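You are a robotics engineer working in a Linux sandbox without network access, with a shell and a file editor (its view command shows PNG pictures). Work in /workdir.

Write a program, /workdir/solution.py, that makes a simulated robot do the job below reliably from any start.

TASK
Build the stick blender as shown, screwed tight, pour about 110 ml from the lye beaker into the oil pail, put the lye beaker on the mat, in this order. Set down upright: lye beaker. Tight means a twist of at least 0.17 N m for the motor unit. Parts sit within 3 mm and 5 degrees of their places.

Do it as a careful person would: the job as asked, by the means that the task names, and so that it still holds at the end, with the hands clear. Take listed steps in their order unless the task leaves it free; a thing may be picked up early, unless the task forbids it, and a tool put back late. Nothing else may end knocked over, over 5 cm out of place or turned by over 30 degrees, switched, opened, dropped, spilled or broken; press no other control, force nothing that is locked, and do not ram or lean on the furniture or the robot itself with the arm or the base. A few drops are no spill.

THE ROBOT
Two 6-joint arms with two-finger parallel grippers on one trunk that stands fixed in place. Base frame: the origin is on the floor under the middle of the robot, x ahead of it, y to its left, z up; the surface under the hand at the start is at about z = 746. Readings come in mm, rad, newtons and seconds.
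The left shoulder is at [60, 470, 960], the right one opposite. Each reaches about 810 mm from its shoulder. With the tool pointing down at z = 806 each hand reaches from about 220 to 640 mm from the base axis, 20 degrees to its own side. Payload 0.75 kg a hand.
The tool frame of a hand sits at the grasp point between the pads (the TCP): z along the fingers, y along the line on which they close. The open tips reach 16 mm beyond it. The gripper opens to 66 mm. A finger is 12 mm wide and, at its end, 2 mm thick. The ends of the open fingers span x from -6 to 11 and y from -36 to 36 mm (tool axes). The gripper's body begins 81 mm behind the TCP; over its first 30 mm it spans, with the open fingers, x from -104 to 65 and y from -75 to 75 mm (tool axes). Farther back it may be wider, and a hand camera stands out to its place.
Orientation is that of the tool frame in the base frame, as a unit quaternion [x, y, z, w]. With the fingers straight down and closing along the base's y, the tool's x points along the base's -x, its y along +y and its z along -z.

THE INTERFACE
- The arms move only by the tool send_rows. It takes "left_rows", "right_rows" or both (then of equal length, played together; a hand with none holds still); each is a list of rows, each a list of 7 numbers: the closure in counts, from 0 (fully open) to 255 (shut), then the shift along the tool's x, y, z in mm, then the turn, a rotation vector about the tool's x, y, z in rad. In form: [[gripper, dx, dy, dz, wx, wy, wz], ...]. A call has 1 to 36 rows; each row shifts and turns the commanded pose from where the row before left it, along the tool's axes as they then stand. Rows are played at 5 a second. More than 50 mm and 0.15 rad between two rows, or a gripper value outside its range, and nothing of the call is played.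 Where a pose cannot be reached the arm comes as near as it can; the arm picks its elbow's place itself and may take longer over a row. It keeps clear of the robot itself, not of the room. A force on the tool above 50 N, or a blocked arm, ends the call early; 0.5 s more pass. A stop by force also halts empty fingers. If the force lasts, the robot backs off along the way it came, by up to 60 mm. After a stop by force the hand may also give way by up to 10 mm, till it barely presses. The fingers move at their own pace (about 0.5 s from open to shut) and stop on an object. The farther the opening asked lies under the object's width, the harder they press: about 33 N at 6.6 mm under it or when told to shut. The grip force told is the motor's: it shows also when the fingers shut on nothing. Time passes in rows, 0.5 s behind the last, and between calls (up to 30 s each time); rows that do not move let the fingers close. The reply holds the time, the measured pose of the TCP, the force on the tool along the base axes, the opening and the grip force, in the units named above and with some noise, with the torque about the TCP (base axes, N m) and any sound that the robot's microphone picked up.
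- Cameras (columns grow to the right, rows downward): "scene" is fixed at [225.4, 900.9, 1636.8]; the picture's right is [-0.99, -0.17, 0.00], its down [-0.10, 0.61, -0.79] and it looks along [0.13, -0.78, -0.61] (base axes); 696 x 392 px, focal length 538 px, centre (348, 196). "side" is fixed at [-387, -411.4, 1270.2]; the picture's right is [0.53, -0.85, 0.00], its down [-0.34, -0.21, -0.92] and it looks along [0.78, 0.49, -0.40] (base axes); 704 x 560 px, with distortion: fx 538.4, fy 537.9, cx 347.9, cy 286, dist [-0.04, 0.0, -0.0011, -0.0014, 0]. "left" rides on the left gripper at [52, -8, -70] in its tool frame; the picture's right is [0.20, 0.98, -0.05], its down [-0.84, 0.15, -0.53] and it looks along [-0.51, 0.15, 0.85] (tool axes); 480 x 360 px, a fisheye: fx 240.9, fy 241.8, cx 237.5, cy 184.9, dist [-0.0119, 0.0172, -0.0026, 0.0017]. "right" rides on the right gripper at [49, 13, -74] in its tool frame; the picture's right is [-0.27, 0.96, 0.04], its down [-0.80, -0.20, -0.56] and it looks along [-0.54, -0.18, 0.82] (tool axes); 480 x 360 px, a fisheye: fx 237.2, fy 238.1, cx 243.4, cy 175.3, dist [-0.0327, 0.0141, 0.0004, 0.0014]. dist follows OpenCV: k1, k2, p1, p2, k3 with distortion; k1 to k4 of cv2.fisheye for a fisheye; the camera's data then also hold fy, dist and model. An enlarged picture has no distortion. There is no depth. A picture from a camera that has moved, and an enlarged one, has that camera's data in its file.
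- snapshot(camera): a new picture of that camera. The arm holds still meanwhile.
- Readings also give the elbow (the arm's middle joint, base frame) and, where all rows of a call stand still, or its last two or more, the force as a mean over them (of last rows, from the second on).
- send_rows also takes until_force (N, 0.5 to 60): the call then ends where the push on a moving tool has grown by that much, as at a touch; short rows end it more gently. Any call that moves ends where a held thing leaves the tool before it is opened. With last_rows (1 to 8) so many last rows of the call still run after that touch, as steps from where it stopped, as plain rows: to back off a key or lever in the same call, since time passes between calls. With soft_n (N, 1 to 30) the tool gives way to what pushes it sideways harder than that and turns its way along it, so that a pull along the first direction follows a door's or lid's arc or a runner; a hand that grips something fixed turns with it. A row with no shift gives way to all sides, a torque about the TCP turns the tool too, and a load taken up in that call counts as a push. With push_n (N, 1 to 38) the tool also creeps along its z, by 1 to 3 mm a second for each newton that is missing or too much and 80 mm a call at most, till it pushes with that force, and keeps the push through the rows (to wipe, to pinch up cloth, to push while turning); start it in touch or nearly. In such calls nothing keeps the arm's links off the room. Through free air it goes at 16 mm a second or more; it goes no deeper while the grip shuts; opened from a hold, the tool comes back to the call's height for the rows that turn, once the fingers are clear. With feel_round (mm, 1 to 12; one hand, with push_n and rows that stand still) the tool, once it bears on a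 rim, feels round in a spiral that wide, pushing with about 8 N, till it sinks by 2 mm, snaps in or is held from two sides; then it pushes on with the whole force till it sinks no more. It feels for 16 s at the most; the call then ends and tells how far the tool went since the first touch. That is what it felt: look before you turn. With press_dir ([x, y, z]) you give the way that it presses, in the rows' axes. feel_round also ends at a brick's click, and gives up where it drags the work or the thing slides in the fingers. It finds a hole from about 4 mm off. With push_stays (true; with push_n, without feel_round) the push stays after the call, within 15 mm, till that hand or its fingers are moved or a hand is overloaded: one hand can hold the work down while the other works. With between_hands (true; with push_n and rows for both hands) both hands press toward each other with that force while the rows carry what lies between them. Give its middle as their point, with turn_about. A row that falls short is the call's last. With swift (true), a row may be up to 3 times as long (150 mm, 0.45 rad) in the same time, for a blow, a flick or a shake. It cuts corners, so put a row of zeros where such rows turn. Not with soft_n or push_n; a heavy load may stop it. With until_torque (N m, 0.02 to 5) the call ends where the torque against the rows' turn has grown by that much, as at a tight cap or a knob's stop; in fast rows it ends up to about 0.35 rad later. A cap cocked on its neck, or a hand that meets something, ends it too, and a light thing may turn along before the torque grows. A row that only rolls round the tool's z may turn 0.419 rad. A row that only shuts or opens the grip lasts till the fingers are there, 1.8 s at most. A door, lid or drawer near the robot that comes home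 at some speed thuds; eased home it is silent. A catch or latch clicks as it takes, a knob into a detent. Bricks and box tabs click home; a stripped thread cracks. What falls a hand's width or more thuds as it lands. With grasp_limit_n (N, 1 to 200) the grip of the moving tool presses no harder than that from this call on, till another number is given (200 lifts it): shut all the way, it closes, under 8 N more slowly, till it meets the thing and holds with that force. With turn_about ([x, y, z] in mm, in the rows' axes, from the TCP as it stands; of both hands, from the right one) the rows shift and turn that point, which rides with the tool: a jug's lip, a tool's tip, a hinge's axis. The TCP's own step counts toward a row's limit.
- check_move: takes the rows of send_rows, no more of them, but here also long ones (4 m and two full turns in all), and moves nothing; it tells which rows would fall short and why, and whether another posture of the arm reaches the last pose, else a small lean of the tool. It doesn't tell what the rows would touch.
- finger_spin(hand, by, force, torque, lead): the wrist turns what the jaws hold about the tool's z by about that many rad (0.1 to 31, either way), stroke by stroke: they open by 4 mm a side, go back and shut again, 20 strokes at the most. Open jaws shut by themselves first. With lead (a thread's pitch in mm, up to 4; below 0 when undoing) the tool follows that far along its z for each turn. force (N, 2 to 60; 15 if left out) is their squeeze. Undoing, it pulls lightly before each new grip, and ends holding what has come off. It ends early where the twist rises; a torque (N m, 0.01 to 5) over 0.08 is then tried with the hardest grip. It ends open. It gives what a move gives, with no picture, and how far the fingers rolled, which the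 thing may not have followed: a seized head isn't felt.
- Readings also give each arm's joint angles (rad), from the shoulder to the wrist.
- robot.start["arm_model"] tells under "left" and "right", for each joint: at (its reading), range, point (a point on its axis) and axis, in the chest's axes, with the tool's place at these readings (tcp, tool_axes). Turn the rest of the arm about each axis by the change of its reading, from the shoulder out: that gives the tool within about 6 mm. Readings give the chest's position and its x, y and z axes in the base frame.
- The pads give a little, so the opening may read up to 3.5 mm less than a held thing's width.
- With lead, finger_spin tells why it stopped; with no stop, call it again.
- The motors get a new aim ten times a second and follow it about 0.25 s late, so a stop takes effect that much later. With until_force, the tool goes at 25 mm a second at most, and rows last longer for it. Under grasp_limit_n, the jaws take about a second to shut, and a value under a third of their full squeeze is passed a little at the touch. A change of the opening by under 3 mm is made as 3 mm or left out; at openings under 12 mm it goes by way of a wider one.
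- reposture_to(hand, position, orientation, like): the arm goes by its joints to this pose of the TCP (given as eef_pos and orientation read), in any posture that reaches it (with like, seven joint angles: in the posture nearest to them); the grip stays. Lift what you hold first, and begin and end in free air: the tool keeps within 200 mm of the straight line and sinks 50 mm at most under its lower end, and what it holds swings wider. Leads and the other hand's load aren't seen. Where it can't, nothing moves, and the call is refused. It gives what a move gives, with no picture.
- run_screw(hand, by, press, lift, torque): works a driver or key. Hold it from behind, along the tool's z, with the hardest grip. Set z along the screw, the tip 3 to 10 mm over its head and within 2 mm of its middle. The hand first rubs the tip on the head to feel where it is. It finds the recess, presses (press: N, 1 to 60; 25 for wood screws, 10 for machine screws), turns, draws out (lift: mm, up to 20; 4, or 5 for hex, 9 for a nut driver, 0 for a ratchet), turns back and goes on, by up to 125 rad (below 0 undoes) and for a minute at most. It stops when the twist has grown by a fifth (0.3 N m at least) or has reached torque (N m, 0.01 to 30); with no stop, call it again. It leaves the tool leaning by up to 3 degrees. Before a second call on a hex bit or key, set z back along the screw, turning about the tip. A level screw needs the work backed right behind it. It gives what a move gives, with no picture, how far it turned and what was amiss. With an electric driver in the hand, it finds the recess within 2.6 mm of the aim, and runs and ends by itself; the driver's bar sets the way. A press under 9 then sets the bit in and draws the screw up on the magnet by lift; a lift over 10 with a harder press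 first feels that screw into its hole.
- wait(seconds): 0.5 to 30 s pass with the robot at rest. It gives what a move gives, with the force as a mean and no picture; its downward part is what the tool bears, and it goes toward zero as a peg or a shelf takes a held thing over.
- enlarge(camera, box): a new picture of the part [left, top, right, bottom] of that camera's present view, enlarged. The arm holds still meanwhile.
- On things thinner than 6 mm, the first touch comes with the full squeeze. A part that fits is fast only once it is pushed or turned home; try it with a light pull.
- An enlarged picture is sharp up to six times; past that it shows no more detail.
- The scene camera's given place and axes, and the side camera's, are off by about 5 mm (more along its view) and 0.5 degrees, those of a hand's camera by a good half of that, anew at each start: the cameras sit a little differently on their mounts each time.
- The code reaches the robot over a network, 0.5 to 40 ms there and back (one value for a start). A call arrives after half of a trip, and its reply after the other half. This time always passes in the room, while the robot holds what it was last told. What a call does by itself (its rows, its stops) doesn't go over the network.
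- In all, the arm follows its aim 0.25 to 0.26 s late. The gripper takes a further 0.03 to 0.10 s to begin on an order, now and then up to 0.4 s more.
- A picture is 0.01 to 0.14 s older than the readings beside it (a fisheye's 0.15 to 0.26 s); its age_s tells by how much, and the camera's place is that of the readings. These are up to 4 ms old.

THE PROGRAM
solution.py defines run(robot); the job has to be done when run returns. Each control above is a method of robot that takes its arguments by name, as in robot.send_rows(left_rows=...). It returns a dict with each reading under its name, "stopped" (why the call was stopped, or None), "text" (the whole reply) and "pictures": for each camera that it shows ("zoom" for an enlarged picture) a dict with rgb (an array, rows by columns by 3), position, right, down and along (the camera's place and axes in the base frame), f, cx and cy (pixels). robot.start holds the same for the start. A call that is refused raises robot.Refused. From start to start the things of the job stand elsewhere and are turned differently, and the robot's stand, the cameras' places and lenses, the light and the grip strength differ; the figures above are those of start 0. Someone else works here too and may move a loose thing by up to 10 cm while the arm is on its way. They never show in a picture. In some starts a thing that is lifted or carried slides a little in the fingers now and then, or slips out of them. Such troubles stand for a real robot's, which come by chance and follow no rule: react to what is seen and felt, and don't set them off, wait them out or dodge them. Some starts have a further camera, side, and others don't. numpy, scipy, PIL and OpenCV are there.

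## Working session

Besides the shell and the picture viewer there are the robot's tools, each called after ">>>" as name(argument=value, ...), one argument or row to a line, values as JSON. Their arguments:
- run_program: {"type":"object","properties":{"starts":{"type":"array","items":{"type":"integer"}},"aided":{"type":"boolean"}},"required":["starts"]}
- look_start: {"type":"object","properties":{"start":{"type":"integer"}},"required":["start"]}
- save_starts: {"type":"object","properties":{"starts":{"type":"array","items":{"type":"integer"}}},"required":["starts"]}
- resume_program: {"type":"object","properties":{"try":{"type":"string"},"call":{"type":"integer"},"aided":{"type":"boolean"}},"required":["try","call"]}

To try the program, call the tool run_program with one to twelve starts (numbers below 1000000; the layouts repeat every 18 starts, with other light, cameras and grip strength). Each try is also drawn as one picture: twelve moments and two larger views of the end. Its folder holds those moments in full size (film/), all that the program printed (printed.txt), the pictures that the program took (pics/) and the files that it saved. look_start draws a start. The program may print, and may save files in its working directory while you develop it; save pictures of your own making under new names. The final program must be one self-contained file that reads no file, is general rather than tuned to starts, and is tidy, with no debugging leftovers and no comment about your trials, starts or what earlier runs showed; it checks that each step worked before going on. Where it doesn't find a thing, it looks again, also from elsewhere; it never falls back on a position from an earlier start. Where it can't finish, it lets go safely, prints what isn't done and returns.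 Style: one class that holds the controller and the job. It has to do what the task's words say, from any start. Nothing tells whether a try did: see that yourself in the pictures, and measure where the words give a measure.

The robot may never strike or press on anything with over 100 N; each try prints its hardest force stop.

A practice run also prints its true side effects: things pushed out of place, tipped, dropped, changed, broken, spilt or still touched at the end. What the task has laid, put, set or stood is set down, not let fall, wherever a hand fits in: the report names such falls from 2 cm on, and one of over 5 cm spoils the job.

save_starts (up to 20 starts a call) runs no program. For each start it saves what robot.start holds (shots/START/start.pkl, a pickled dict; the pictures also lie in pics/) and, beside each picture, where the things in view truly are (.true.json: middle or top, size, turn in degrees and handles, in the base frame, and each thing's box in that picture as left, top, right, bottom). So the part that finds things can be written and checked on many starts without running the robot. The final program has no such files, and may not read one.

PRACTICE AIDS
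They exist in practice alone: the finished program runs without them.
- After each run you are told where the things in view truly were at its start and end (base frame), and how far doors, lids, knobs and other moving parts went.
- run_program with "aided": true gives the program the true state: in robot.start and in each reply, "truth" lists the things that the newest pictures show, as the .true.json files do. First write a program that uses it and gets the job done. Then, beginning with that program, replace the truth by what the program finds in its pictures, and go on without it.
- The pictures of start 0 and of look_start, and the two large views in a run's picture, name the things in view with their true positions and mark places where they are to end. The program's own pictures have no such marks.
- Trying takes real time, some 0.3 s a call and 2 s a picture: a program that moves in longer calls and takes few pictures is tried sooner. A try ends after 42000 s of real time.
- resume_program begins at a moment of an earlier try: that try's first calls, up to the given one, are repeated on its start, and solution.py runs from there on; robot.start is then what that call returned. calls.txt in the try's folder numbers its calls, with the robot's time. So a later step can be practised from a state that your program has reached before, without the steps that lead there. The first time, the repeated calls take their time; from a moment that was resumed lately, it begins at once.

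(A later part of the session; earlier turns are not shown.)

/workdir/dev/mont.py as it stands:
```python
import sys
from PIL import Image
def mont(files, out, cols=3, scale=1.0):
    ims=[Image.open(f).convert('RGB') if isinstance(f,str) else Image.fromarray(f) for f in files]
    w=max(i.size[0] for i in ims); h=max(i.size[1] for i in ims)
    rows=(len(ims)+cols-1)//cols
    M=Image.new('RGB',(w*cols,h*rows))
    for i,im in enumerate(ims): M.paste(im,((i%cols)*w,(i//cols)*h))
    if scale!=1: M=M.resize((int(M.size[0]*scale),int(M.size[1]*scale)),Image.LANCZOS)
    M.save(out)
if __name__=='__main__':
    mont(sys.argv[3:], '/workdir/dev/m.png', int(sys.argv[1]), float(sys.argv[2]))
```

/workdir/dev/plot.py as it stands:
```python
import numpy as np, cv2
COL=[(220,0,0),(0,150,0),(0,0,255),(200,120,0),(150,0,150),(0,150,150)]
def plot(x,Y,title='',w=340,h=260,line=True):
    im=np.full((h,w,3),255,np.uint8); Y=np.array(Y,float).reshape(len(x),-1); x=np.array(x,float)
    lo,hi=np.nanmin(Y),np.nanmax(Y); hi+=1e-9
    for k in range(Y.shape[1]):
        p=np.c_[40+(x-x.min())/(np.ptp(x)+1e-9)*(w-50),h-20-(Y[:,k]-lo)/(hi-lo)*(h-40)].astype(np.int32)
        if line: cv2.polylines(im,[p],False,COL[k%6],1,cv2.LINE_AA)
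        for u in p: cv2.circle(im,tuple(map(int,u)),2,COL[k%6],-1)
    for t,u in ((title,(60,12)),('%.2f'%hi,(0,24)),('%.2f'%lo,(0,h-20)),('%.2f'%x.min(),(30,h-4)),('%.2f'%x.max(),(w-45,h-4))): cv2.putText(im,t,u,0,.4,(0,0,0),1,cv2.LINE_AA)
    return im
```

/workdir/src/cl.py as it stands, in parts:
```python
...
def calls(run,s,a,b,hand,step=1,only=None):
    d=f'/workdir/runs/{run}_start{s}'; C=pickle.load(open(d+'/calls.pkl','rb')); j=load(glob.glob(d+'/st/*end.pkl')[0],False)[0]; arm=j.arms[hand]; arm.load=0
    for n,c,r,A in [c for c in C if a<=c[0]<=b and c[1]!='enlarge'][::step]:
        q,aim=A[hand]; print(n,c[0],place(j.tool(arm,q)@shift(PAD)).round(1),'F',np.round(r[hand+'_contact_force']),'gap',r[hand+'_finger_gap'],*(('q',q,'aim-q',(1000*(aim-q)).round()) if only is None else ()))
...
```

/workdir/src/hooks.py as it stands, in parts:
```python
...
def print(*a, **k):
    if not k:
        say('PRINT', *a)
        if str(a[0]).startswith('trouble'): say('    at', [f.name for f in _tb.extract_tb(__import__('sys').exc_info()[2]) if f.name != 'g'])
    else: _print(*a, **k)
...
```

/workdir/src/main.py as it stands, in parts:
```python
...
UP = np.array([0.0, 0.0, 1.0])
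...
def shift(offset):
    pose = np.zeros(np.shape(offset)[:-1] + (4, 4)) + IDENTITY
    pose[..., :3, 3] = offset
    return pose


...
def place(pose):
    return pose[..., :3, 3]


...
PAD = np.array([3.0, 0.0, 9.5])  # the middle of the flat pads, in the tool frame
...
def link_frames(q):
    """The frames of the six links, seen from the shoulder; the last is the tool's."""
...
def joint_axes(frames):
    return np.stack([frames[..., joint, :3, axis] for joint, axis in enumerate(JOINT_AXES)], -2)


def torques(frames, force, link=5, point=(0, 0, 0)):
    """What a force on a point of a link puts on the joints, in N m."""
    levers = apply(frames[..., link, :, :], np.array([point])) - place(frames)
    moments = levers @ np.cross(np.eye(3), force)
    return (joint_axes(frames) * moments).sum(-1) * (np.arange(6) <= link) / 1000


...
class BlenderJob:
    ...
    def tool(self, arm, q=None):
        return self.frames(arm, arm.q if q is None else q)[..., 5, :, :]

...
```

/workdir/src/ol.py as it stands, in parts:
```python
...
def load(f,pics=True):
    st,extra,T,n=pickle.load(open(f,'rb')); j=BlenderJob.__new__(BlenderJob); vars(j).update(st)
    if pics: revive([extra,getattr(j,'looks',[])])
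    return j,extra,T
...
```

```bash
cd /workdir/src && cat hooks.py build.sh lg.sh cl.py ed.py x1.py resume.txt; cat ol.py; cat fake.py | head -40
```

```text
# ================================================================ development hooks (not part of the program)
import pickle as _pickle, time as _time, os as _os, io as _io, traceback as _tb
np.set_printoptions(precision=2, suppress=True, linewidth=200)
cv2.setNumThreads(1)
DEV = Record(n=0, pics=0, f=None, t0=_time.time(), truth={}, calls=[], dumps=0)
def say(*a): print(DEV.n, '%4.0fs' % (_time.time() - DEV.t0), *a, file=DEV.f, flush=True)
class _P(_pickle.Pickler):
    def reducer_override(s, o):
        if isinstance(o, Record) and hasattr(o, 'fields'): return Record, (), {k: v for k, v in vars(o).items() if k not in ('colours', 'fields')}
        return NotImplemented
def dump(job, label, *extra):
    DEV.dumps += 1; name = '%03d_%s.pkl' % (DEV.dumps, label); _os.makedirs('st', exist_ok=True)
    _P(open('st/' + name, 'wb')).dump(({k: v for k, v in vars(job).items() if k != 'robot'}, extra, dict(DEV.truth), DEV.n)); return name
_call = BlenderJob.call
def _call2(self, control, **kw):
    r = _call(self, control, **kw); DEV.n += 1
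    for t in r.get('truth') or []: DEV.truth[t['name']] = dict(t, n=DEV.n)
    DEV.calls.append((DEV.n, control, {k: v for k, v in r.items() if k not in ('pictures', 'text')}, {h: (a.q, a.aim) for h, a in self.arms.items()}))
    extra = [l for l in r['text'].split('\n') if not l.startswith(('t:', 'left_', 'right_', 'chest', 'left joints', 'right joints', 'taken', 'stops so far')) and 'times; it has' not in l]
    if r['stopped'] or extra: say('   !!', control, r['stopped'], extra)
    return r
BlenderJob.call = _call2
_look = BlenderJob.look
def _look2(self, *a):
    L = _look(self, *a)
    for l in L: l.file = (_os.getcwd(), DEV.pics); DEV.pics += 1
    return L
BlenderJob.look = _look2
NAMES = {'rod': 'beater rod', 'shaft': 'blender shaft', 'coupling': 'drive coupling', 'motor': 'motor unit', 'battery': 'battery pack', 'beaker': 'lye beaker', 'pail': 'oil pail', 'mat': 'mat'}
def _tr(job, t):
    T = DEV.truth.get(NAMES.get(t.name)); R = job.pose(t)
    s = '%s %s tilt %.1f' % (t.name, job.middle(t).round(1), np.degrees(np.arccos(min(1, R[2, 2]))))
    if T and hasattr(job, 'gauge'):
        c = T.get('centre', T.get('top')); w = np.polyval(job.gauge[0], c[0] + 1j * c[1])
        s += ' | true-est %s tilt %s yaw %s%s' % ((np.array([w.real, w.imag, c[2] - job.gauge[1]]) - job.middle(t)).round(1), T.get('tilt'), T['yaw'], ' OLD' * (T['n'] < DEV.n - 5))
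    return s
def _wrap(name, post=None, pre=None, save=False):
    f = getattr(BlenderJob, name, None)
    if f is None: return
    def g(self, *a, **k):
        if save: d = dump(self, name, *a)
        if pre: say(name, pre(self, *a), d if save else '')
        r = f(self, *a, **k)
        if post:
            s = post(self, r, *a)
            if s: say(' ', name, s, d[:3] if save else '')
        return r
    setattr(BlenderJob, name, g)
def _surveyed(j, r):
    N = [n for n in NAMES if NAMES[n] in DEV.truth]
    if N:
        A = np.array([j.middle(j.things[n])[:2] for n in N]) @ [1, 1j]; B = np.array([DEV.truth[NAMES[n]].get('centre', DEV.truth[NAMES[n]].get('top'))[:2] for n in N]) @ [1, 1j]
        ok = abs(A - B) < 25; j.gauge = np.polyfit(B[ok], A[ok], 1), DEV.truth['oil pail']['foot_top_z'][0]; say('survey errors', abs(np.polyval(j.gauge[0], B) - A).round(1))
    return 'scale %.3f jig %s clarity %s' % (j.kit_scale.value[0], j.middle(j.things['jig'])[:2].round(), np.array([t.clarity for t in j.things.values()]))
_wrap('survey', _surveyed)
_wrap('mount', pre=lambda j, t: '=========== ' + t, save=True)
_wrap('pour_lye', pre=lambda j: '===========', save=True)
_wrap('put_beaker_on_mat', pre=lambda j: '===========', save=True)
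_wrap('tidy_up', pre=lambda j: '===========', save=True)
_wrap('push_home', lambda j, r, t: str(r))
_wrap('carry_over', lambda j, r, a, t, p: '%s %s' % (t.name, place(r).round()), save=True)
_wrap('level_in_pail', save=True)
_wrap('plan_pour', lambda j, r, a, g, s: a.held and '%.2f %s' % (r.cost, getattr(r, 'way', '')))
_cg = BlenderJob.choose_grasp
def _cg2(j, t, *a, **k):
    c = _cg(j, t, *a, **k)
    if not k: say('  choose_grasp', t.name, 'margin', j.margin, '%s cost %.2f pitch %.2f%s q %s' % (c.arm.name, c.cost, np.arcsin(-c.grasp[2, 2]), 'R' * int(c.grasp[1, 1] < 0), c.posture) if c.cost < 99 else 'NONE')
    return c
BlenderJob.choose_grasp = _cg2
_print = print
def print(*a, **k):
    if not k:
        say('PRINT', *a)
        if str(a[0]).startswith('trouble'): say('    at', [f.name for f in _tb.extract_tb(__import__('sys').exc_info()[2]) if f.name != 'g'])
    else: _print(*a, **k)
def _trace_pour(self, arm, tilt, poured, fill):
    say('  pour tilt %.1f (%.1f) poured %.1f fill %.1f' % (np.degrees(tilt), np.degrees(np.arccos(self.pose(arm.held)[2, 2])), poured, fill), 'pics', DEV.pics, 'true tilt', DEV.truth.get('lye beaker', {}).get('tilt'), [{k: v for k, v in DEV.truth.get(n, {}).items() if k not in ('name', 'centre', 'size', 'yaw', 'tilt', 'foot_top_z', 'top')} for n in ('lye beaker', 'oil pail')])
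BlenderJob.trace_pour = _trace_pour
_wrap('presence', lambda j, r, t, L, u=0: '%s %.2f/%.2f n=%d' % (t.name, r, t.clarity, len(L)) if len(L) < 12 and (not u or r < .7 * t.clarity) else None, save=True)
_wrap('still_in_place', lambda j, r, a, t, w: _tr(j, t) if w < 300 or not r else None)
_wrap('find_again', lambda j, r, a, t: _tr(j, t))
_wrap('find', lambda j, r, t, L, a: None if len(L) > 30 and r else '%s %s' % (t.name, r), save=True)
_wrap('close_on', lambda j, r, a, t: '%s gap %.1f' % (r, a.gap) if not r or t.name == 'beaker' else None)
def _fih(j, r, t, L): DEV.fih = '%.2f n=%d' % (r, len(L))
_wrap('find_in_hand', _fih, save=True)
_wrap('measure_held', lambda j, r, t, *a: '%s pad %s %s %s' % (DEV.fih, apply(j.present_grasp(t), PAD[None])[0].round(1), _tr(j, t), '%03d' % DEV.dumps) + (' foot %s' % (j.point_of(t, 0) - j.seat_of(t)).round(1) if t.name in PARTS else ''))
_wrap('lower', lambda j, r, *a: '%.1f' % r)
_wrap('click_home', lambda j, r, a, g: '%s' % r)
_wrap('check_seat', lambda j, r, t: '%.1f %s' % (r, _tr(j, t)), save=True)
_wrap('screw_tight', lambda j, r, *a: str(r), save=True)
_settle = BlenderJob.settle
def _settle2(self, arm, goal, *a, **k):
    n = DEV.n; _settle(self, arm, goal, *a, **k)
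    if DEV.n - n > 7: say('  settle took', DEV.n - n, step_between(goal, self.tool(arm)), arm.q)
BlenderJob.settle = _settle2
def _trace(self, turned, rise):
    s = ''
    if DEV.truth and (turned < .2 or turned > 5.9):
        self.look(self.cameras['scene'], self.middle(self.things['motor']), 500); m, h = DEV.truth['motor unit'], DEV.truth['blender shaft']
        s = 'motor %s shaft %s rel %s dz %s tilt %s %s' % (m['yaw'], h['yaw'], (m['yaw'] - h['yaw']) % 360, m['centre'][2] - h['centre'][2], m['tilt'], 'OLD' * (h['n'] < DEV.n))
    print('%.0f %.2f' % (np.degrees(turned), rise), *('%.2f' % a.twist for a in self.arms.values()), s, file=open('screw.txt', 'a'))
BlenderJob.trace = _trace
def run(robot):
    DEV.f = open('log.txt', 'w'); DEV.t0 = _time.time()
    for t in robot.start.get('truth') or []: DEV.truth[t['name']] = dict(t, n=0)
    if robot.start.get('t', 1) > 0:
        job = BlenderJob.__new__(BlenderJob); st, _, DEV.truth, DEV.n = _pickle.load(open(open('/workdir/src/resume.txt').read().strip(), 'rb')); vars(job).update(st, robot=robot)
    else: job = BlenderJob(robot)
    try: job.run(len(job.things) and 1 + sum(job.things[n].fast for n in PARTS) + (job.first_level is not None))
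    except BaseException: say(''.join(_tb.format_exc().splitlines(True)[-9:]))
    finally: dump(job, 'end'); _pickle.dump(DEV.calls, open('calls.pkl', 'wb')); say('end cpu %.0f' % _time.process_time())
cd /workdir/src; cat p1_geo.py p2_vis.py p3_ctl.py p4_see.py p5_job.py > main.py; cat main.py hooks.py $1 > ../solution.py
# lg.sh run start from-pattern [n]
sed -n "/$3/,\$p" /workdir/runs/$1_start$2/log.txt | grep -v -E 'presence|still_in_place' | sed -E 's/ +[0-9]+s +/ /; s/ +/ /g; s/measure_held/mh/; s/ yaw [-0-9.]+//; s/\[ /[/g' | cut -c1-${W:-230} | head -${4:-40}
from ol import *
def calls(run,s,a,b,hand,step=1,only=None):
    d=f'/workdir/runs/{run}_start{s}'; C=pickle.load(open(d+'/calls.pkl','rb')); j=load(glob.glob(d+'/st/*end.pkl')[0],False)[0]; arm=j.arms[hand]; arm.load=0
    for n,c,r,A in [c for c in C if a<=c[0]<=b and c[1]!='enlarge'][::step]:
        q,aim=A[hand]; print(n,c[0],place(j.tool(arm,q)@shift(PAD)).round(1),'F',np.round(r[hand+'_contact_force']),'gap',r[hand+'_finger_gap'],*(('q',q,'aim-q',(1000*(aim-q)).round()) if only is None else ()))
if __name__=='__main__': calls(sys.argv[1],*map(int,sys.argv[2:5]),sys.argv[5],*map(int,sys.argv[6:]))
def rep(f,a,b,n=1):
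    s=open('/workdir/src/'+f).read(); assert s.count(a)>=1,(f,a); assert n==0 or s.count(a)==n,(f,a,s.count(a)); open('/workdir/src/'+f,'w').write(s.replace(a,b))
def between(f,a,b,new):
    s=open('/workdir/src/'+f).read(); i=s.index(a); k=s.index(b,i+1) if b else len(s); open('/workdir/src/'+f,'w').write(s[:i]+new+s[k:])
def _exp(self, first):
    arm = self.arms['right']; self.pause()
    def rep(s):
        r = DEV.calls[-1][2]; fr = link_frames(arm.q); tau = torques(fr, np.array(r['right_contact_force'])) + joint_axes(fr) @ r['right_ft_torque']
        say(s, place(self.tool(arm)).round(), 'W0 %.1f W %.1f' % (weight_torques(arm.q, 0)[1], weight_torques(arm.q, 3.5)[1]), 'tau', tau[1:3].round(1), 'aim-q', (1000 * (arm.aim - arm.q))[1:3].round(), 'F %.0f' % norm(r['right_contact_force']))
    T = self.tool(arm); out = spoke(arm.q[0])
    self.line(arm, shift(-60 * out + 50 * UP) @ T); rep('in')
    for d in (-140, -100, -70, -40, -20):
        self.line(arm, shift(d * out + 140 * UP) @ T); self.line(arm, shift(d * out + 110 * UP) @ T); rep('down %d' % d)
        self.line(arm, shift(d * out + 150 * UP) @ T); rep('up')
BlenderJob.run = _exp
/workdir/runs/028_start31/st/059_tidy_up.pkl
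"""offline helpers"""
import os; os.environ['OMP_NUM_THREADS']=os.environ['OPENBLAS_NUM_THREADS']='1'
import sys,pickle,glob,json,time,functools; sys.path.insert(0,'/workdir/dev')
from PIL import Image
from main import *
from mont import mont
from plot import plot
cv2.setNumThreads(1); np.set_printoptions(precision=2,suppress=True,linewidth=200)
NAMES={'rod':'beater rod','shaft':'blender shaft','coupling':'drive coupling','motor':'motor unit','battery':'battery pack','beaker':'lye beaker','pail':'oil pail','mat':'mat'}
@functools.lru_cache(None)
def zooms(d): return sorted(glob.glob(d+'/pics/*zoom.png'),key=lambda f:int(os.path.basename(f).split('_')[0]))
def pic(l):
    f=zooms(l.file[0])[l.file[1]]; d=json.load(open(f[:-3]+'json')); d['rgb']=np.array(Image.open(f).convert('RGB')); return d
def revive(o,seen=None):
    if isinstance(o,(list,tuple)): [revive(x) for x in o]
    elif isinstance(o,dict): [revive(x) for x in o.values()]
    elif isinstance(o,Record) and hasattr(o,'file') and not hasattr(o,'fields'): vars(o).update(vars(develop(pic(o))))
def load(f,pics=True):
    st,extra,T,n=pickle.load(open(f,'rb')); j=BlenderJob.__new__(BlenderJob); vars(j).update(st)
    if pics: revive([extra,getattr(j,'looks',[])])
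    return j,extra,T
def survey_of(s): return load(glob.glob(f'/workdir/runs/02[56]_start{s}/st/*end.pkl')[0])
def draw(j,l,things=None,k=1):
    im=cv2.resize(pic(l)['rgb'],None,fx=k,fy=k)
    for t in (j.things.values() if things is None else things):
        s=j.sight(l,t)
        if s is None: continue
        for u in project(l,apply(inv(j.look_pose(l))@j.shape_frame(t),s.points)): cv2.circle(im,tuple(((u+.5)*k*16-8).astype(int).tolist()),16,(255,0,255),-1,cv2.LINE_AA,4)
    return im
def fitin(im,w=480,h=480):
    k=min(w/im.shape[1],h/im.shape[0]); return cv2.resize(im,None,fx=k,fy=k,interpolation=cv2.INTER_AREA)
def show(ims,cols=4,w=480): mont([fitin(i,w,w) for i in ims],'/workdir/dev/m.png',cols)
def crop(j,l,t,w=200,over=False,pad=1.25):
    seen=inv(j.look_pose(l))@j.shape_frame(t); m=apply(seen,UP[None]*t.form.height/2)[0]; d=unit(m); up=seen[:3,2] if abs(unit(seen[:3,2])@d)<.999 else seen[:3,0]; r=unit(np.cross(d,up)); dn=np.cross(d,r)
    e=np.hypot(t.form.radius,t.form.height/2)*pad; a=np.linspace(-e,e,w); P=m+a[None,:,None]*r+a[:,None,None]*dn
    im=cv2.remap(pic(l)['rgb'],np.ascontiguousarray(project(l,P),np.float32),None,cv2.INTER_CUBIC)
    s=j.sight(l,t)
    if over and s:
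        Y=apply(seen,s.points); Y=Y/(Y@d)[:,None]*norm(m)
        for u in (np.c_[Y@r,Y@dn]/e+1)/2*(w-1): cv2.circle(im,tuple((u*16).astype(int).tolist()),12,(255,0,255),-1,cv2.LINE_AA,4)
    return im
def rings(j,t,L,zs,rf,far=False):
    a=np.linspace(0,2*np.pi,48,endpoint=False); S=0; W=0
    for l in L:
        if not j.sight(l,t): continue
        cam=j.look_pose(l); fr=j.shape_frame(t); seen=inv(cam)@fr; z,b=grid(zs,a); r=rf(z); Q=np.c_[r*np.cos(b),r*np.sin(b),z]; P=apply(seen,Q)
        n=edge_normals(l,P,np.c_[-np.sin(b),np.cos(b),0*b]@seen[:3,:3].T); u=project(l,P); ok=in_frame(l,u)&~hides(t.form,Q,place(inv(seen)))
        S=S+(edge_support(l,u,n,.5)*ok).reshape(len(zs),-1).sum(1); W=W+ok.reshape(len(zs),-1).sum(1)
    return np.convolve(S/(W+20),np.ones(5)/5,'same')
def relook(j,d,n):
    """rebuild the look for picture n, taken in the job's present posture"""
    l=Record(file=(d,n)); p=pic(l); vars(l).update(vars(develop(p))); l.posture=j.posture(); l.slack=np.zeros(6)
    l.camera=min(j.cameras.values(),key=lambda c:norm(place(j.camera_pose(c,c.mount,l.posture))+UP*j.table.value-p['position'])); l.mount=j.mount_of(l.camera.arm,p); return l
def unroll(j,l,t,zs,rf,angles):
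    seen=inv(j.look_pose(l))@j.shape_frame(t); e=place(inv(seen)); z,a=np.meshgrid(zs[::-1],angles+np.arctan2(e[1],e[0]),indexing='ij')
    P=rf(z)[...,None]*spoke(a)+z[...,None]*UP
    return cv2.remap(pic(l)['rgb'],np.ascontiguousarray(project(l,apply(seen,P.reshape(-1,3))).reshape(z.shape+(2,)),np.float32),None,cv2.INTER_CUBIC)
import pickle, time, numpy as np
from main import *
class Fake:
    """kinematic stand-in for the robot"""
    Refused=KeyError
    def __init__(s,n):
        s.start=pickle.load(open(f'/workdir/shots/{n}/start.pkl','rb')); s.q={h:read_joints(s.start,h) for h in SHOULDERS}; s.n=0; s.pics=0; s.gap={h:66 for h in SHOULDERS}
    def reply(s):
        r=dict(text='',stopped=None); s.n+=1
        for h,q in s.q.items():
            m=-np.sign(SHOULDERS[h][1]); r.update({h+'_joint angles':np.insert(q*[m,1,1,m,1,m],2,0),h+'_eef_pos':place(tool_frame(q))+SHOULDERS[h],h+'_finger_gap':s.gap[h],h+'_ft_torque':[0,0,0]})
        return r
    def wait(s,seconds): return s.reply()
    def send_rows(s,**kw):
        for h in s.q:
            for row in kw.get(h+'_rows',[]):
                assert norm(row[1:4])<50 and norm(row[4:])<.15
                T=tool_frame(s.q[h])@step_pose(np.array(row[1:])); s.q[h]=min((joints_for(T,b) for b in(1,-1)),key=lambda q:abs(q-s.q[h]).sum())
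        return s.reply()
    def enlarge(s,camera,box):
        s.pics+=1; p=dict(s.start['pictures'][camera]); p['rgb']=p['rgb'][:64,:64]; return dict(text='',stopped=None,pictures=dict(zoom=p))
if __name__=='__main__':
    for n in (0,4,11):
        t=time.time(); r=Fake(n); j=BlenderJob(r); L=j.tour(); print(n,r.n,r.pics,time.time()-t)
    np.set_printoptions(precision=2,suppress=True)
    for h in SHOULDERS:
        Q,c=np.unique([l.posture[h].q for l in L if l.camera.name==h],axis=0,return_counts=True); print(np.c_[Q,c,place(j.tool(j.arms[h],Q)).round()])
```

```bash
cd /workdir && sed -n '/def steady_shaft/,/def check_seat/p' src_027/p5_job.py; ls; ls runs 2>/dev/null | head -50
```

```text
    def steady_shaft(self, arm):
        """Takes hold of the shaft's tube, so that it does not turn along; tells whether the hand reaches it."""
        shaft = self.things["shaft"]
        spins, pitches, heights = grid(SPINS, (0.1, 0.25, 0.4), (60, 78))
        tools = np.array([self.pose(shaft) @ turn(Z, spin) @ self.grasp(shaft, height, pitch)
                          for spin, pitch, height in zip(spins, pitches, heights)])
        paths = np.stack([self.drawn_back(tools, distance, 0) for distance in (APPROACH, APPROACH / 2, 0)], 1)
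        costs, q = self.rate_paths(arm, paths, gap=50, touching=["shaft", "rod"])
        if costs.min() == np.inf:
            return False
        self.set_gap(arm, 50)
        self.travel(arm, q[costs.argmin(), 0])
        self.line(arm, tools[costs.argmin()], stride=8)
        self.settle(arm, tools[costs.argmin()])
        self.close_on(arm, HANDLING["shaft"].width * shaft.scale.value[0])
        return True

    def screw_on(self, arm, motor):
        """Turns the motor clockwise, stroke by stroke, till the twist rises."""
        helper, tool = self.other(arm), self.tool(arm)
        axis = shift(self.seat_of(motor))
        self.note_seated(motor)
        arm.held, arm.load = None, 0.0
        tools = axis @ turn(Z, SPINS) @ inv(axis) @ tool
        self.park(helper)
        costs, q = self.rate_paths(arm, np.stack([tools, self.drawn_back(tools, APPROACH, 0.3)], 1), [np.sign(arm.q[4])],
                                   gap=OPENING, touching=self.stack())
        costs[0] = 0
        steps = max(2, stroke_lengths(costs, q[:, 0])[0])
        arm.sweep = list(q[-np.arange(0, steps + 1), 0])
        steadied = self.steady_shaft(helper)
        arm.sweep = []
        force, turned, twists, rises = (10 if steadied else 24), 0.0, [[] for _ in range(steps)], []
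        width = HANDLING["motor"].width * motor.scale.value[0]

        def swung(first, last):
            level = shift(UP * (self.tool(arm)[Z, 3] - tool[Z, 3]))
            return level @ axis @ turn(Z, -SPINS[1] * np.linspace(first, last, 2 * abs(last - first) + 1)[1:]) @ inv(axis) @ tool

        for step in itertools.cycle(range(steps)):
            if step == 0 and turned:
                self.bear_down(arm, self.tool(arm), 0)
                self.set_gap(arm, OPENING)
                self.follow(arm, self.path_through(arm, swung(steps, 0)))
                self.settle(arm, tool, within=0.7)
                self.close_on(arm, width)
            self.follow(arm, self.path_through(arm, swung(step, step + 1)), -UP * force)
            turned += SPINS[1]
            rises.append(arm.twist - np.median(twists[step]) if twists[step] else 0.0)
            twists[step].append(arm.twist)
            self.trace(turned, rises[-1])
            if turned > np.radians(430):
                break
        self.bear_down(arm, self.tool(arm), 0)
        if steadied:
            self.let_go(helper, 50, rise=0)

    def trace(self, *values):
        pass

    def run(self):
        if not self.things:
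            self.survey()
        for name in KIT[1:]:
            if self.things[name].loose:
                self.mount(self.things[name])


def run(robot):
    BlenderJob(robot).run()
dev
pics
runs
shots
solution.py
src
src_027
start0
002_start0
003_start0
004_start12
004_start15
004_start3
005_start3
006_start3
007_start3
008_start3
009_start3
010_start3
011_start3
012_start3
013_start3
014_start3
015_start3
016_start3
017_start3
018_start3
019_start3
020_start3
021_start3
022_start3
023_start3
024_start3
025_start18
025_start19
025_start20
026_start21
026_start22
026_start23
026_start24
026_start25
026_start26
026_start27
026_start28
026_start29
026_start30
026_start31
026_start32
027_start19
027_start23
027_start26
027_start32
028_start19
028_start23
028_start24
028_start26
028_start31
028_start33
```

```bash
cd /workdir/runs && for d in 02[678]_start*; do if [ -f $d/screw.txt ]; then echo "== $d"; awk '$1>=330' $d/screw.txt | cut -c1-90 | head -26; fi; done
```

```text
== 027_start32
330 0.01 0.29 0.04 motor -141.0 shaft 59.0 rel 160.0 dz 114.0 tilt 0 
340 0.03 0.41 0.05 motor -150.0 shaft 59.0 rel 151.0 dz 114.0 tilt 0 
350 0.00 0.47 0.06 motor -160.0 shaft 59.0 rel 141.0 dz 114.0 tilt 0 
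360 0.14 0.52 0.02 motor -171.0 shaft 59.0 rel 130.0 dz 114.0 tilt 0 
370 0.11 0.36 0.01 motor 179.0 shaft 59.0 rel 120.0 dz 114.0 tilt 1 
380 0.52 0.45 0.05 motor 170.0 shaft 57.0 rel 113.0 dz 114.0 tilt 1 
390 0.47 0.34 0.07 motor 160.0 shaft 48.0 rel 112.0 dz 114.0 tilt 1 
400 0.40 0.32 0.04 motor 150.0 shaft 37.0 rel 113.0 dz 114.0 tilt 1 
410 0.52 0.53 0.03 motor 140.0 shaft 28.0 rel 112.0 dz 114.0 tilt 0 
420 0.48 0.44 0.06 motor 130.0 shaft 18.0 rel 112.0 dz 114.0 tilt 0 
430 0.48 0.60 0.04 motor 121.0 shaft 8.0 rel 113.0 dz 113.0 tilt 0 
440 0.50 0.65 0.04 motor 110.0 shaft -2.0 rel 112.0 dz 113.0 tilt 0 
== 028_start19
330 0.01 0.30 0.04 
340 0.02 0.37 0.05 motor 178.0 shaft 113.0 rel 65.0 dz 112.0 tilt 1 
350 -0.02 0.40 0.05 motor 168.0 shaft 113.0 rel 55.0 dz 112.0 tilt 1 
360 0.01 0.38 0.04 motor 158.0 shaft 113.0 rel 45.0 dz 112.0 tilt 1 
370 0.05 0.41 0.04 motor 147.0 shaft 113.0 rel 34.0 dz 112.0 tilt 0 
380 0.15 0.31 0.02 motor 137.0 shaft 112.0 rel 25.0 dz 112.0 tilt 0 
390 0.14 0.27 0.02 motor 127.0 shaft 112.0 rel 15.0 dz 112.0 tilt 0 
400 0.38 0.14 0.04 motor 118.0 shaft 105.0 rel 13.0 dz 112.0 tilt 0 
410 0.61 0.35 0.04 motor 108.0 shaft 95.0 rel 13.0 dz 111.0 tilt 1 
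420 0.51 0.39 0.07 motor 98.0 shaft 85.0 rel 13.0 dz 111.0 tilt 1 
== 028_start24
330 0.02 0.49 0.08 
340 0.03 0.52 0.04 motor -152.0 shaft -170.0 rel 18.0 dz 126.0 tilt 0 
350 0.08 0.43 0.04 motor -162.0 shaft -170.0 rel 8.0 dz 126.0 tilt 0 
360 0.08 0.49 0.03 motor -172.0 shaft -176.0 rel 4.0 dz 126.0 tilt 0 
370 0.08 0.53 0.06 motor 178.0 shaft 175.0 rel 3.0 dz 126.0 tilt 0 
380 0.04 0.53 0.03 motor 168.0 shaft 166.0 rel 2.0 dz 126.0 tilt 0 
390 0.09 0.53 0.02 motor 158.0 shaft 156.0 rel 2.0 dz 126.0 tilt 0 
400 0.13 0.37 0.04 motor 148.0 shaft 146.0 rel 2.0 dz 126.0 tilt 0 
410 0.09 0.48 0.02 motor 138.0 shaft 136.0 rel 2.0 dz 126.0 tilt 0 
420 0.08 0.52 0.06 motor 128.0 shaft 126.0 rel 2.0 dz 126.0 tilt 0 
430 0.09 0.54 0.04 motor 118.0 shaft 116.0 rel 2.0 dz 126.0 tilt 0 
440 0.11 0.52 0.05 motor 108.0 shaft 106.0 rel 2.0 dz 126.0 tilt 0 
450 0.12 0.38 0.02 motor 98.0 shaft 97.0 rel 1.0 dz 126.0 tilt 0 
460 0.04 0.49 0.05 motor 88.0 shaft 87.0 rel 1.0 dz 126.0 tilt 0 
470 0.11 0.53 0.03 motor 78.0 shaft 77.0 rel 1.0 dz 126.0 tilt 0 
480 0.11 0.53 0.01 motor 68.0 shaft 68.0 rel 0.0 dz 126.0 tilt 0 
490 0.13 0.56 0.05 motor 58.0 shaft 58.0 rel 0.0 dz 126.0 tilt 0 
500 0.16 0.49 0.01 motor 48.0 shaft 48.0 rel 0.0 dz 126.0 tilt 0 
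510 0.08 0.50 0.03 motor 39.0 shaft 39.0 rel 0.0 dz 126.0 tilt 0 
520 0.06 0.51 0.02 motor 29.0 shaft 29.0 rel 0.0 dz 126.0 tilt 0 
530 0.09 0.54 0.04 motor 19.0 shaft 18.0 rel 1.0 dz 126.0 tilt 0 
540 0.06 0.59 0.05 motor 9.0 shaft 8.0 rel 1.0 dz 126.0 tilt 0 
550 0.08 0.43 0.04 motor -1.0 shaft -2.0 rel 1.0 dz 126.0 tilt 0 
560 0.11 0.49 0.04 motor -11.0 shaft -12.0 rel 1.0 dz 126.0 tilt 0 
330 0.03 0.04 0.57 
340 0.05 0.03 0.45 motor 10.0 shaft 15.0 rel 355.0 dz 126.0 tilt 0 
== 028_start26
330 -0.02 0.21 0.05 
340 0.02 0.27 0.00 motor -158.0 shaft -171.0 rel 13.0 dz 129.0 tilt 0 
350 0.04 0.31 0.03 motor -168.0 shaft -171.0 rel 3.0 dz 129.0 tilt 0 
360 -0.02 0.28 0.02 motor -178.0 shaft -171.0 rel 353.0 dz 129.0 tilt 0 
370 0.00 0.23 0.06 motor 172.0 shaft -171.0 rel 343.0 dz 128.0 tilt 0 
380 0.01 0.17 0.03 motor 162.0 shaft -172.0 rel 334.0 dz 128.0 tilt 0 
390 0.03 0.10 0.05 motor 152.0 shaft -172.0 rel 324.0 dz 128.0 tilt 0 
400 0.05 0.08 0.03 motor 142.0 shaft -172.0 rel 314.0 dz 128.0 tilt 0 
410 0.07 0.27 0.04 motor 132.0 shaft -172.0 rel 304.0 dz 128.0 tilt 0 
420 0.20 0.34 0.06 motor 122.0 shaft -172.0 rel 294.0 dz 128.0 tilt 0 
430 0.24 0.44 0.03 motor 112.0 shaft -179.0 rel 291.0 dz 128.0 tilt 0 
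440 0.20 0.48 0.05 motor 102.0 shaft 172.0 rel 290.0 dz 128.0 tilt 0 
450 0.16 0.45 0.07 motor 92.0 shaft 162.0 rel 290.0 dz 128.0 tilt 0 
460 0.07 0.24 0.05 motor 83.0 shaft 153.0 rel 290.0 dz 128.0 tilt 0 
470 0.18 0.27 0.01 motor 73.0 shaft 143.0 rel 290.0 dz 128.0 tilt 0 
480 0.09 0.25 0.02 motor 63.0 shaft 133.0 rel 290.0 dz 128.0 tilt 0 
490 0.20 0.19 0.01 motor 53.0 shaft 128.0 rel 285.0 dz 128.0 tilt 0 
500 0.29 0.34 0.04 motor 43.0 shaft 119.0 rel 284.0 dz 128.0 tilt 0 
510 0.26 0.36 0.03 motor 33.0 shaft 109.0 rel 284.0 dz 128.0 tilt 0 
520 0.34 0.46 0.05 motor 23.0 shaft 99.0 rel 284.0 dz 128.0 tilt 0 
```

```bash
cd /workdir/src && for s in 24 26 19; do grep -n -E 'screw_tight|lower|scale' ../runs/028_start$s/log.txt | cut -c1-110 | head -8; done; python - <<'E'
import json,glob,numpy as np
for n in range(18):
    f=glob.glob(f'/workdir/shots/{n}/pics/*scene*.true.json') or glob.glob(f'/workdir/shots/{n}/*scene*.true.json')
    T=json.load(open(f[0]))
    T=T if isinstance(T,list) else T.get('things',T)
    print(n,[ (t['name'][-6:],np.round(t.get('centre',t.get('top'))[:2]).astype(int).tolist()) for t in T if 'motor' in t['name'] or 'jig' in t['name']])
E
ls /tmp/s*.pkl
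```

```text
2:92  186s   survey scale 1.038 jig [425. -10.] clarity [0.68 0.64 0.68 0.48 0.62 0.58 0.57 0.5  0.67 0.56] 
23:153  271s   lower 0.4 
30:202  324s   lower -0.3 
40:283  413s   lower -0.4 
50:344  485s   lower 7.7 
53:360  504s   lower 8.2 
66:438  576s   lower 5.0 
68:656  780s   screw_tight False 080
2:91  183s   survey scale 1.056 jig [435. 195.] clarity [0.67 0.61 0.74 0.64 0.58 0.59 0.48 0.5  0.54 0.3 ] 
10:140  252s   lower 0.0 
20:228  355s   lower 0.1 
30:292  417s   lower 7.6 
42:364  491s   lower 5.3 
44:506  643s   screw_tight True 061
53:558  692s   lower 8.5 
56:577  708s   lower 7.8 
2:90  173s   survey scale 0.922 jig [473. -16.] clarity [0.72 0.67 0.7  0.58 0.64 0.61 0.63 0.62 0.66 0.27] 
10:139  241s   lower -0.0 
20:218  334s   lower 0.8 
30:282  398s   lower 8.3 
33:299  413s   lower 7.4 
52:366  478s   lower -1.6 
65:440  548s   lower 4.7 
67:555  672s   screw_tight True 068
0 [('r unit', [559, 163])]
1 [('r unit', [289, 417])]
2 [('r unit', [309, 206])]
3 [('r unit', [454, 273])]
4 [('r unit', [545, 411])]
5 [('r unit', [352, 179])]
6 [('r unit', [382, 320])]
7 [('r unit', [474, 96])]
8 [('r unit', [321, 320])]
9 [('r unit', [403, 74])]
10 [('r unit', [445, 463])]
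11 [('r unit', [400, 219])]
12 [('r unit', [371, 300])]
13 [('r unit', [565, -9])]
14 [('r unit', [297, 326])]
15 [('r unit', [266, 44])]
16 [('r unit', [563, 105])]
17 [('r unit', [408, 239])]
/tmp/s18.pkl
/tmp/s19.pkl
/tmp/s20.pkl
/tmp/s21.pkl
/tmp/s22.pkl
/tmp/s23.pkl
/tmp/s24.pkl
/tmp/s25.pkl
/tmp/s26.pkl
/tmp/s27.pkl
/tmp/s28.pkl
/tmp/s29.pkl
/tmp/s30.pkl
/tmp/s31.pkl
/tmp/s32.pkl
/tmp/s33.pkl
```

```bash
cd /workdir/src && python cl.py 028 24 540 575 left 2 0 | cut -c1-100; python cl.py 028 19 525 555 left 3 0| cut -c1-100; python cl.py 028 26 470 506 left 3 0 | cut -c1-100; python - <<'E'
from ol import *
for s in range(18,34):
    j=pickle.load(open(f'/tmp/s{s}.pkl','rb'))
    if isinstance(j,tuple): j=j[0]
    th=j['things'] if isinstance(j,dict) else j.things
    p=place(th['jig'].pose)[:2]; print(s%18,p.round(),'dL %.0f dR %.0f'%(norm(p-[60,470]),norm(p-[60,-470])))
E
```

```text
540 s [425.9  -9.8 226.9] F [  6. -11.  13.] gap 54.8
543 s [425.4  -7.6 227.1] F [  8. -12.  -2.] gap 54.8
545 s [428.6  -9.4 226.5] F [-5. 18.  1.] gap 65.6
547 s [426.7  -9.7 229.5] F [  6. -16.  -5.] gap 65.6
549 s [427.5  -9.1 225.8] F [-5. 12.  1.] gap 65.6
551 s [426.8  -9.7 227. ] F [  4. -16.  -4.] gap 65.6
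553 s [427.2  -9.6 228.4] F [ 3. -8.  1.] gap 55.2
555 w [427.2  -9.6 228.4] F [ 3. -8.  0.] gap 54.8
557 w [426.4 -10.1 228.2] F [  4. -13.  15.] gap 54.8
560 w [426.7 -10.1 228.4] F [  4. -12.  14.] gap 54.8
563 w [427.2 -10.1 228.4] F [  4. -10.  15.] gap 54.8
566 w [426.4 -10.7 228.3] F [  3. -10.  14.] gap 54.8
569 w [426.1  -9.9 228.3] F [  6. -10.  12.] gap 54.8
572 s [425.4  -8.  228.1] F [  7. -10.  -3.] gap 65.6
574 s [427.   -9.5 228.1] F [-6. 18.  0.] gap 65.6
526 s [475.8 -18.9 201.1] F [-16.   8.  21.] gap 48.2
530 s [476.3 -18.5 201.1] F [-9.  4.  1.] gap 66.1
533 s [476.1 -15.4 202. ] F [-6. 14.  4.] gap 52.1
536 w [476.1 -15.4 202. ] F [-6. 13.  4.] gap 48.2
540 s [477.  -15.9 202.2] F [  5. -10.  10.] gap 48.2
544 w [477.2 -16.6 202.3] F [ 2. -6. 12.] gap 48.2
549 s [478.1 -17.4 202.2] F [-11.   6.  23.] gap 48.2
553 w [477.4 -18.4 201.9] F [-10.   4.  22.] gap 48.2
471 s [434.4 194.6 230.7] F [-10.   2.  23.] gap 56.6
475 w [435.1 194.9 231. ] F [-9.  2. 23.] gap 56.6
479 s [434.9 194.4 229.9] F [-4.  9.  2.] gap 66.1
482 s [437.1 193.7 234.1] F [ 3. -3. -2.] gap 57.0
485 s [436.2 194.1 233.5] F [ 5. -8. 12.] gap 56.6
489 w [435.  194.  233.6] F [ 7. -8. 11.] gap 56.6
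494 s [435.3 193.4 233.6] F [ 3. -3. 26.] gap 56.6
498 w [434.3 194.  233.5] F [-6.  2. 26.] gap 56.6
503 s [434.3 193.9 233.6] F [-7. -2. 22.] gap 56.6
0 [501.  17.] dL 632 dR 657
1 [469. -16.] dL 635 dR 611
2 [397.   2.] dL 577 dR 580
3 [441.  83.] dL 543 dR 672
4 [463.  -6.] dL 624 dR 615
5 [441.  79.] dL 546 dR 668
6 [429. -10.] dL 606 dR 589
7 [424. -23.] dL 613 dR 577
8 [432. 196.] dL 462 dR 762
9 [479. -61.] dL 676 dR 585
10 [437.  36.] dL 575 dR 631
11 [509. 138.] dL 559 dR 756
12 [501.  25.] dL 627 dR 662
13 [435.  31.] dL 577 dR 626
14 [453. 243.] dL 454 dR 814
15 [447.  23.] dL 591 dR 627
```

```bash
cd /workdir/src && cat > t.py <<'E'
from ol import *
def go(run,s,a,b,hand):
    d=f'/workdir/runs/{run}_start{s}'; C=pickle.load(open(d+'/calls.pkl','rb')); j=load(glob.glob(d+'/st/*end.pkl')[0],False)[0]; arm=j.arms[hand]; arm.load=0; last=None
    print(s)
    for n,c,r,A in [c for c in C if a<=c[0]<=b and c[1]=='send_rows']:
        q,aim=A[hand]; fr=link_frames(q)
        tau=torques(fr,np.array(r[hand+'_contact_force']))+joint_axes(fr)@r[hand+'_ft_torque']
        per=torques(fr,UP)
        if last is not None: print(n,'gap %.0f'%r[hand+'_finger_gap'],'z %.1f'%place(j.tool(arm,q)@shift(PAD))[2],'dq',(1000*(q-last))[[1,2,3,4]].round(),'tau',tau[[1,2,3,4]].round(1),'tau/lever',(tau/per)[[1,2,4]].round(),'T',r[hand+'_ft_torque'])
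        last=q
go('028',24,551,572,'left'); go('028',19,534,555,'left'); go('028',26,482,506,'left')
E
python t.py
```

```text
24
552 gap 58 z 228.1 dq [-2. -1.  0. -0.] tau [ 1.6 -1.9  0.5 -3.1] tau/lever [ -3.   6. -70.] T [0.15, -0.01, 0.22]
553 gap 55 z 228.4 dq [-1.  1.  2. -0.] tau [-0.7 -1.9  0.7 -1.6] tau/lever [  1.   6. -36.] T [-0.11, -0.12, -0.01]
554 gap 55 z 228.4 dq [0. 0. 0. 0.] tau [-0.1 -1.6  0.6 -1.7] tau/lever [  0.   5. -38.] T [-0.04, -0.12, -0.03]
556 gap 55 z 228.3 dq [-123.  223.   77. -203.] tau [-8.1 -7.7  3.5 -1.3] tau/lever [ 14.  23. -24.] T [0.26, -0.24, 0.51]
559 gap 55 z 228.4 dq [ -96.  177.  129. -195.] tau [-8.3 -8.   3.  -0.5] tau/lever [15. 22. -7.] T [0.18, -0.25, 0.55]
562 gap 55 z 228.5 dq [ -74.  132.  162. -185.] tau [-7.9 -7.7  2.3  0.2] tau/lever [14. 20.  3.] T [0.23, -0.03, 0.52]
565 gap 55 z 228.3 dq [ -59.  108.  267. -191.] tau [-8.1 -7.8  1.6  1.1] tau/lever [14. 19. 11.] T [0.16, -0.08, 0.56]
568 gap 55 z 228.3 dq [ -39.   67.  402. -158.] tau [-7.6 -8.5  1.   2.4] tau/lever [13. 20. 17.] T [-0.31, -0.5, 0.51]
571 gap 55 z 228.4 dq [-5.  6. -2. -2.] tau [ 3.4 -1.2  0.3 -0.5] tau/lever [-6.  3. -3.] T [-0.26, -0.38, 0.16]
572 gap 66 z 228.1 dq [-0.  1.  0.  0.] tau [ 1.9 -1.5  0.2 -0.5] tau/lever [-3.  4. -4.] T [-0.02, 0.2, -0.06]
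19
535 gap 48 z 202.0 dq [0. 0. 0. 0.] tau [-2.2  1.3 -0.7 -2.1] tau/lever [ 4. -4. 16.] T [0.06, 0.07, -0.28]
537 gap 48 z 202.2 dq [-72. 141. 225. 128.] tau [-7.8 -6.9  2.3 -1.7] tau/lever [13. 19. 12.] T [-0.25, -0.8, 0.43]
540 gap 48 z 202.2 dq [-52. 104. 292. 100.] tau [-7.1 -7.   1.5 -2.2] tau/lever [12. 18. 13.] T [-0.44, -0.78, 0.46]
543 gap 48 z 202.3 dq [-28.  59. 347.  61.] tau [-8.3 -6.7  0.7 -2.7] tau/lever [13. 17. 14.] T [-0.29, -0.24, 0.34]
546 gap 48 z 202.4 dq [ -8.  19. 363.  12.] tau [-8.3 -6.9  0.1 -2.9] tau/lever [13. 17. 15.] T [-0.37, -0.15, 0.46]
549 gap 48 z 202.2 dq [ 16. -32. 370. -22.] tau [-14.   -6.3  -0.6  -4. ] tau/lever [22. 15. 21.] T [0.2, 0.47, 0.78]
552 gap 48 z 202.0 dq [ 34. -71. 335. -65.] tau [-13.6  -6.   -1.1  -4.2] tau/lever [22. 15. 23.] T [-0.07, 0.37, 0.8]
555 gap 48 z 202.2 dq [ 2. -0.  5. -9.] tau [-1.4  0.8  0.4 -0.8] tau/lever [ 2. -2.  5.] T [-0.06, 0.13, -0.06]
26
483 gap 57 z 233.9 dq [-0. -0. -3. -0.] tau [ 0.5  0.1 -0.   0.1] tau/lever [-1. -0. -1.] T [-0.17, -0.27, -0.07]
485 gap 57 z 233.5 dq [-75. 107. 230. 150.] tau [-5.3 -6.7  1.8 -1.6] tau/lever [12. 19. 10.] T [-0.01, -0.03, 0.33]
488 gap 57 z 233.6 dq [-58.  84. 323. 128.] tau [-5.5 -8.   1.3 -2.6] tau/lever [12. 22. 15.] T [-0.26, -0.49, 0.41]
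491 gap 57 z 234.0 dq [-33.  46. 396.  85.] tau [-6.  -8.4  0.5 -3. ] tau/lever [13. 22. 16.] T [-0.05, -0.01, 0.21]
494 gap 57 z 233.6 dq [ -1.   9. 482.  11.] tau [-11.8 -11.2  -0.5  -5.2] tau/lever [26. 29. 27.] T [-0.03, 0.01, 0.28]
497 gap 57 z 233.4 dq [ 15. -25. 431. -49.] tau [-11.1  -7.   -0.8  -4.4] tau/lever [24. 19. 24.] T [-0.08, -0.07, 0.5]
500 gap 57 z 233.5 dq [  45.  -64.  370. -114.] tau [-10.3  -6.5  -1.5  -4.1] tau/lever [23. 19. 26.] T [-0.15, -0.07, 0.49]
503 gap 57 z 233.6 dq [  61.  -93.  271. -130.] tau [-9.7 -5.5 -1.9 -3.9] tau/lever [23. 17. 27.] T [-0.2, -0.19, 0.61]
506 gap 57 z 233.6 dq [ 1. -0.  1. -2.] tau [-2.4 -2.5 -0.7 -0.4] tau/lever [5. 8. 2.] T [0.34, -0.19, 0.18]/workdir/src/t.py:9: RuntimeWarning: divide by zero encountered in divide
  if last is not None: print(n,'gap %.0f'%r[hand+'_finger_gap'],'z %.1f'%place(j.tool(arm,q)@shift(PAD))[2],'dq',(1000*(q-last))[[1,2,3,4]].round(),'tau',tau[[1,2,3,4]].round(1),'tau/lever',(tau/per)[[1,2,4]].round(),'T',r[hand+'_ft_torque'])
```

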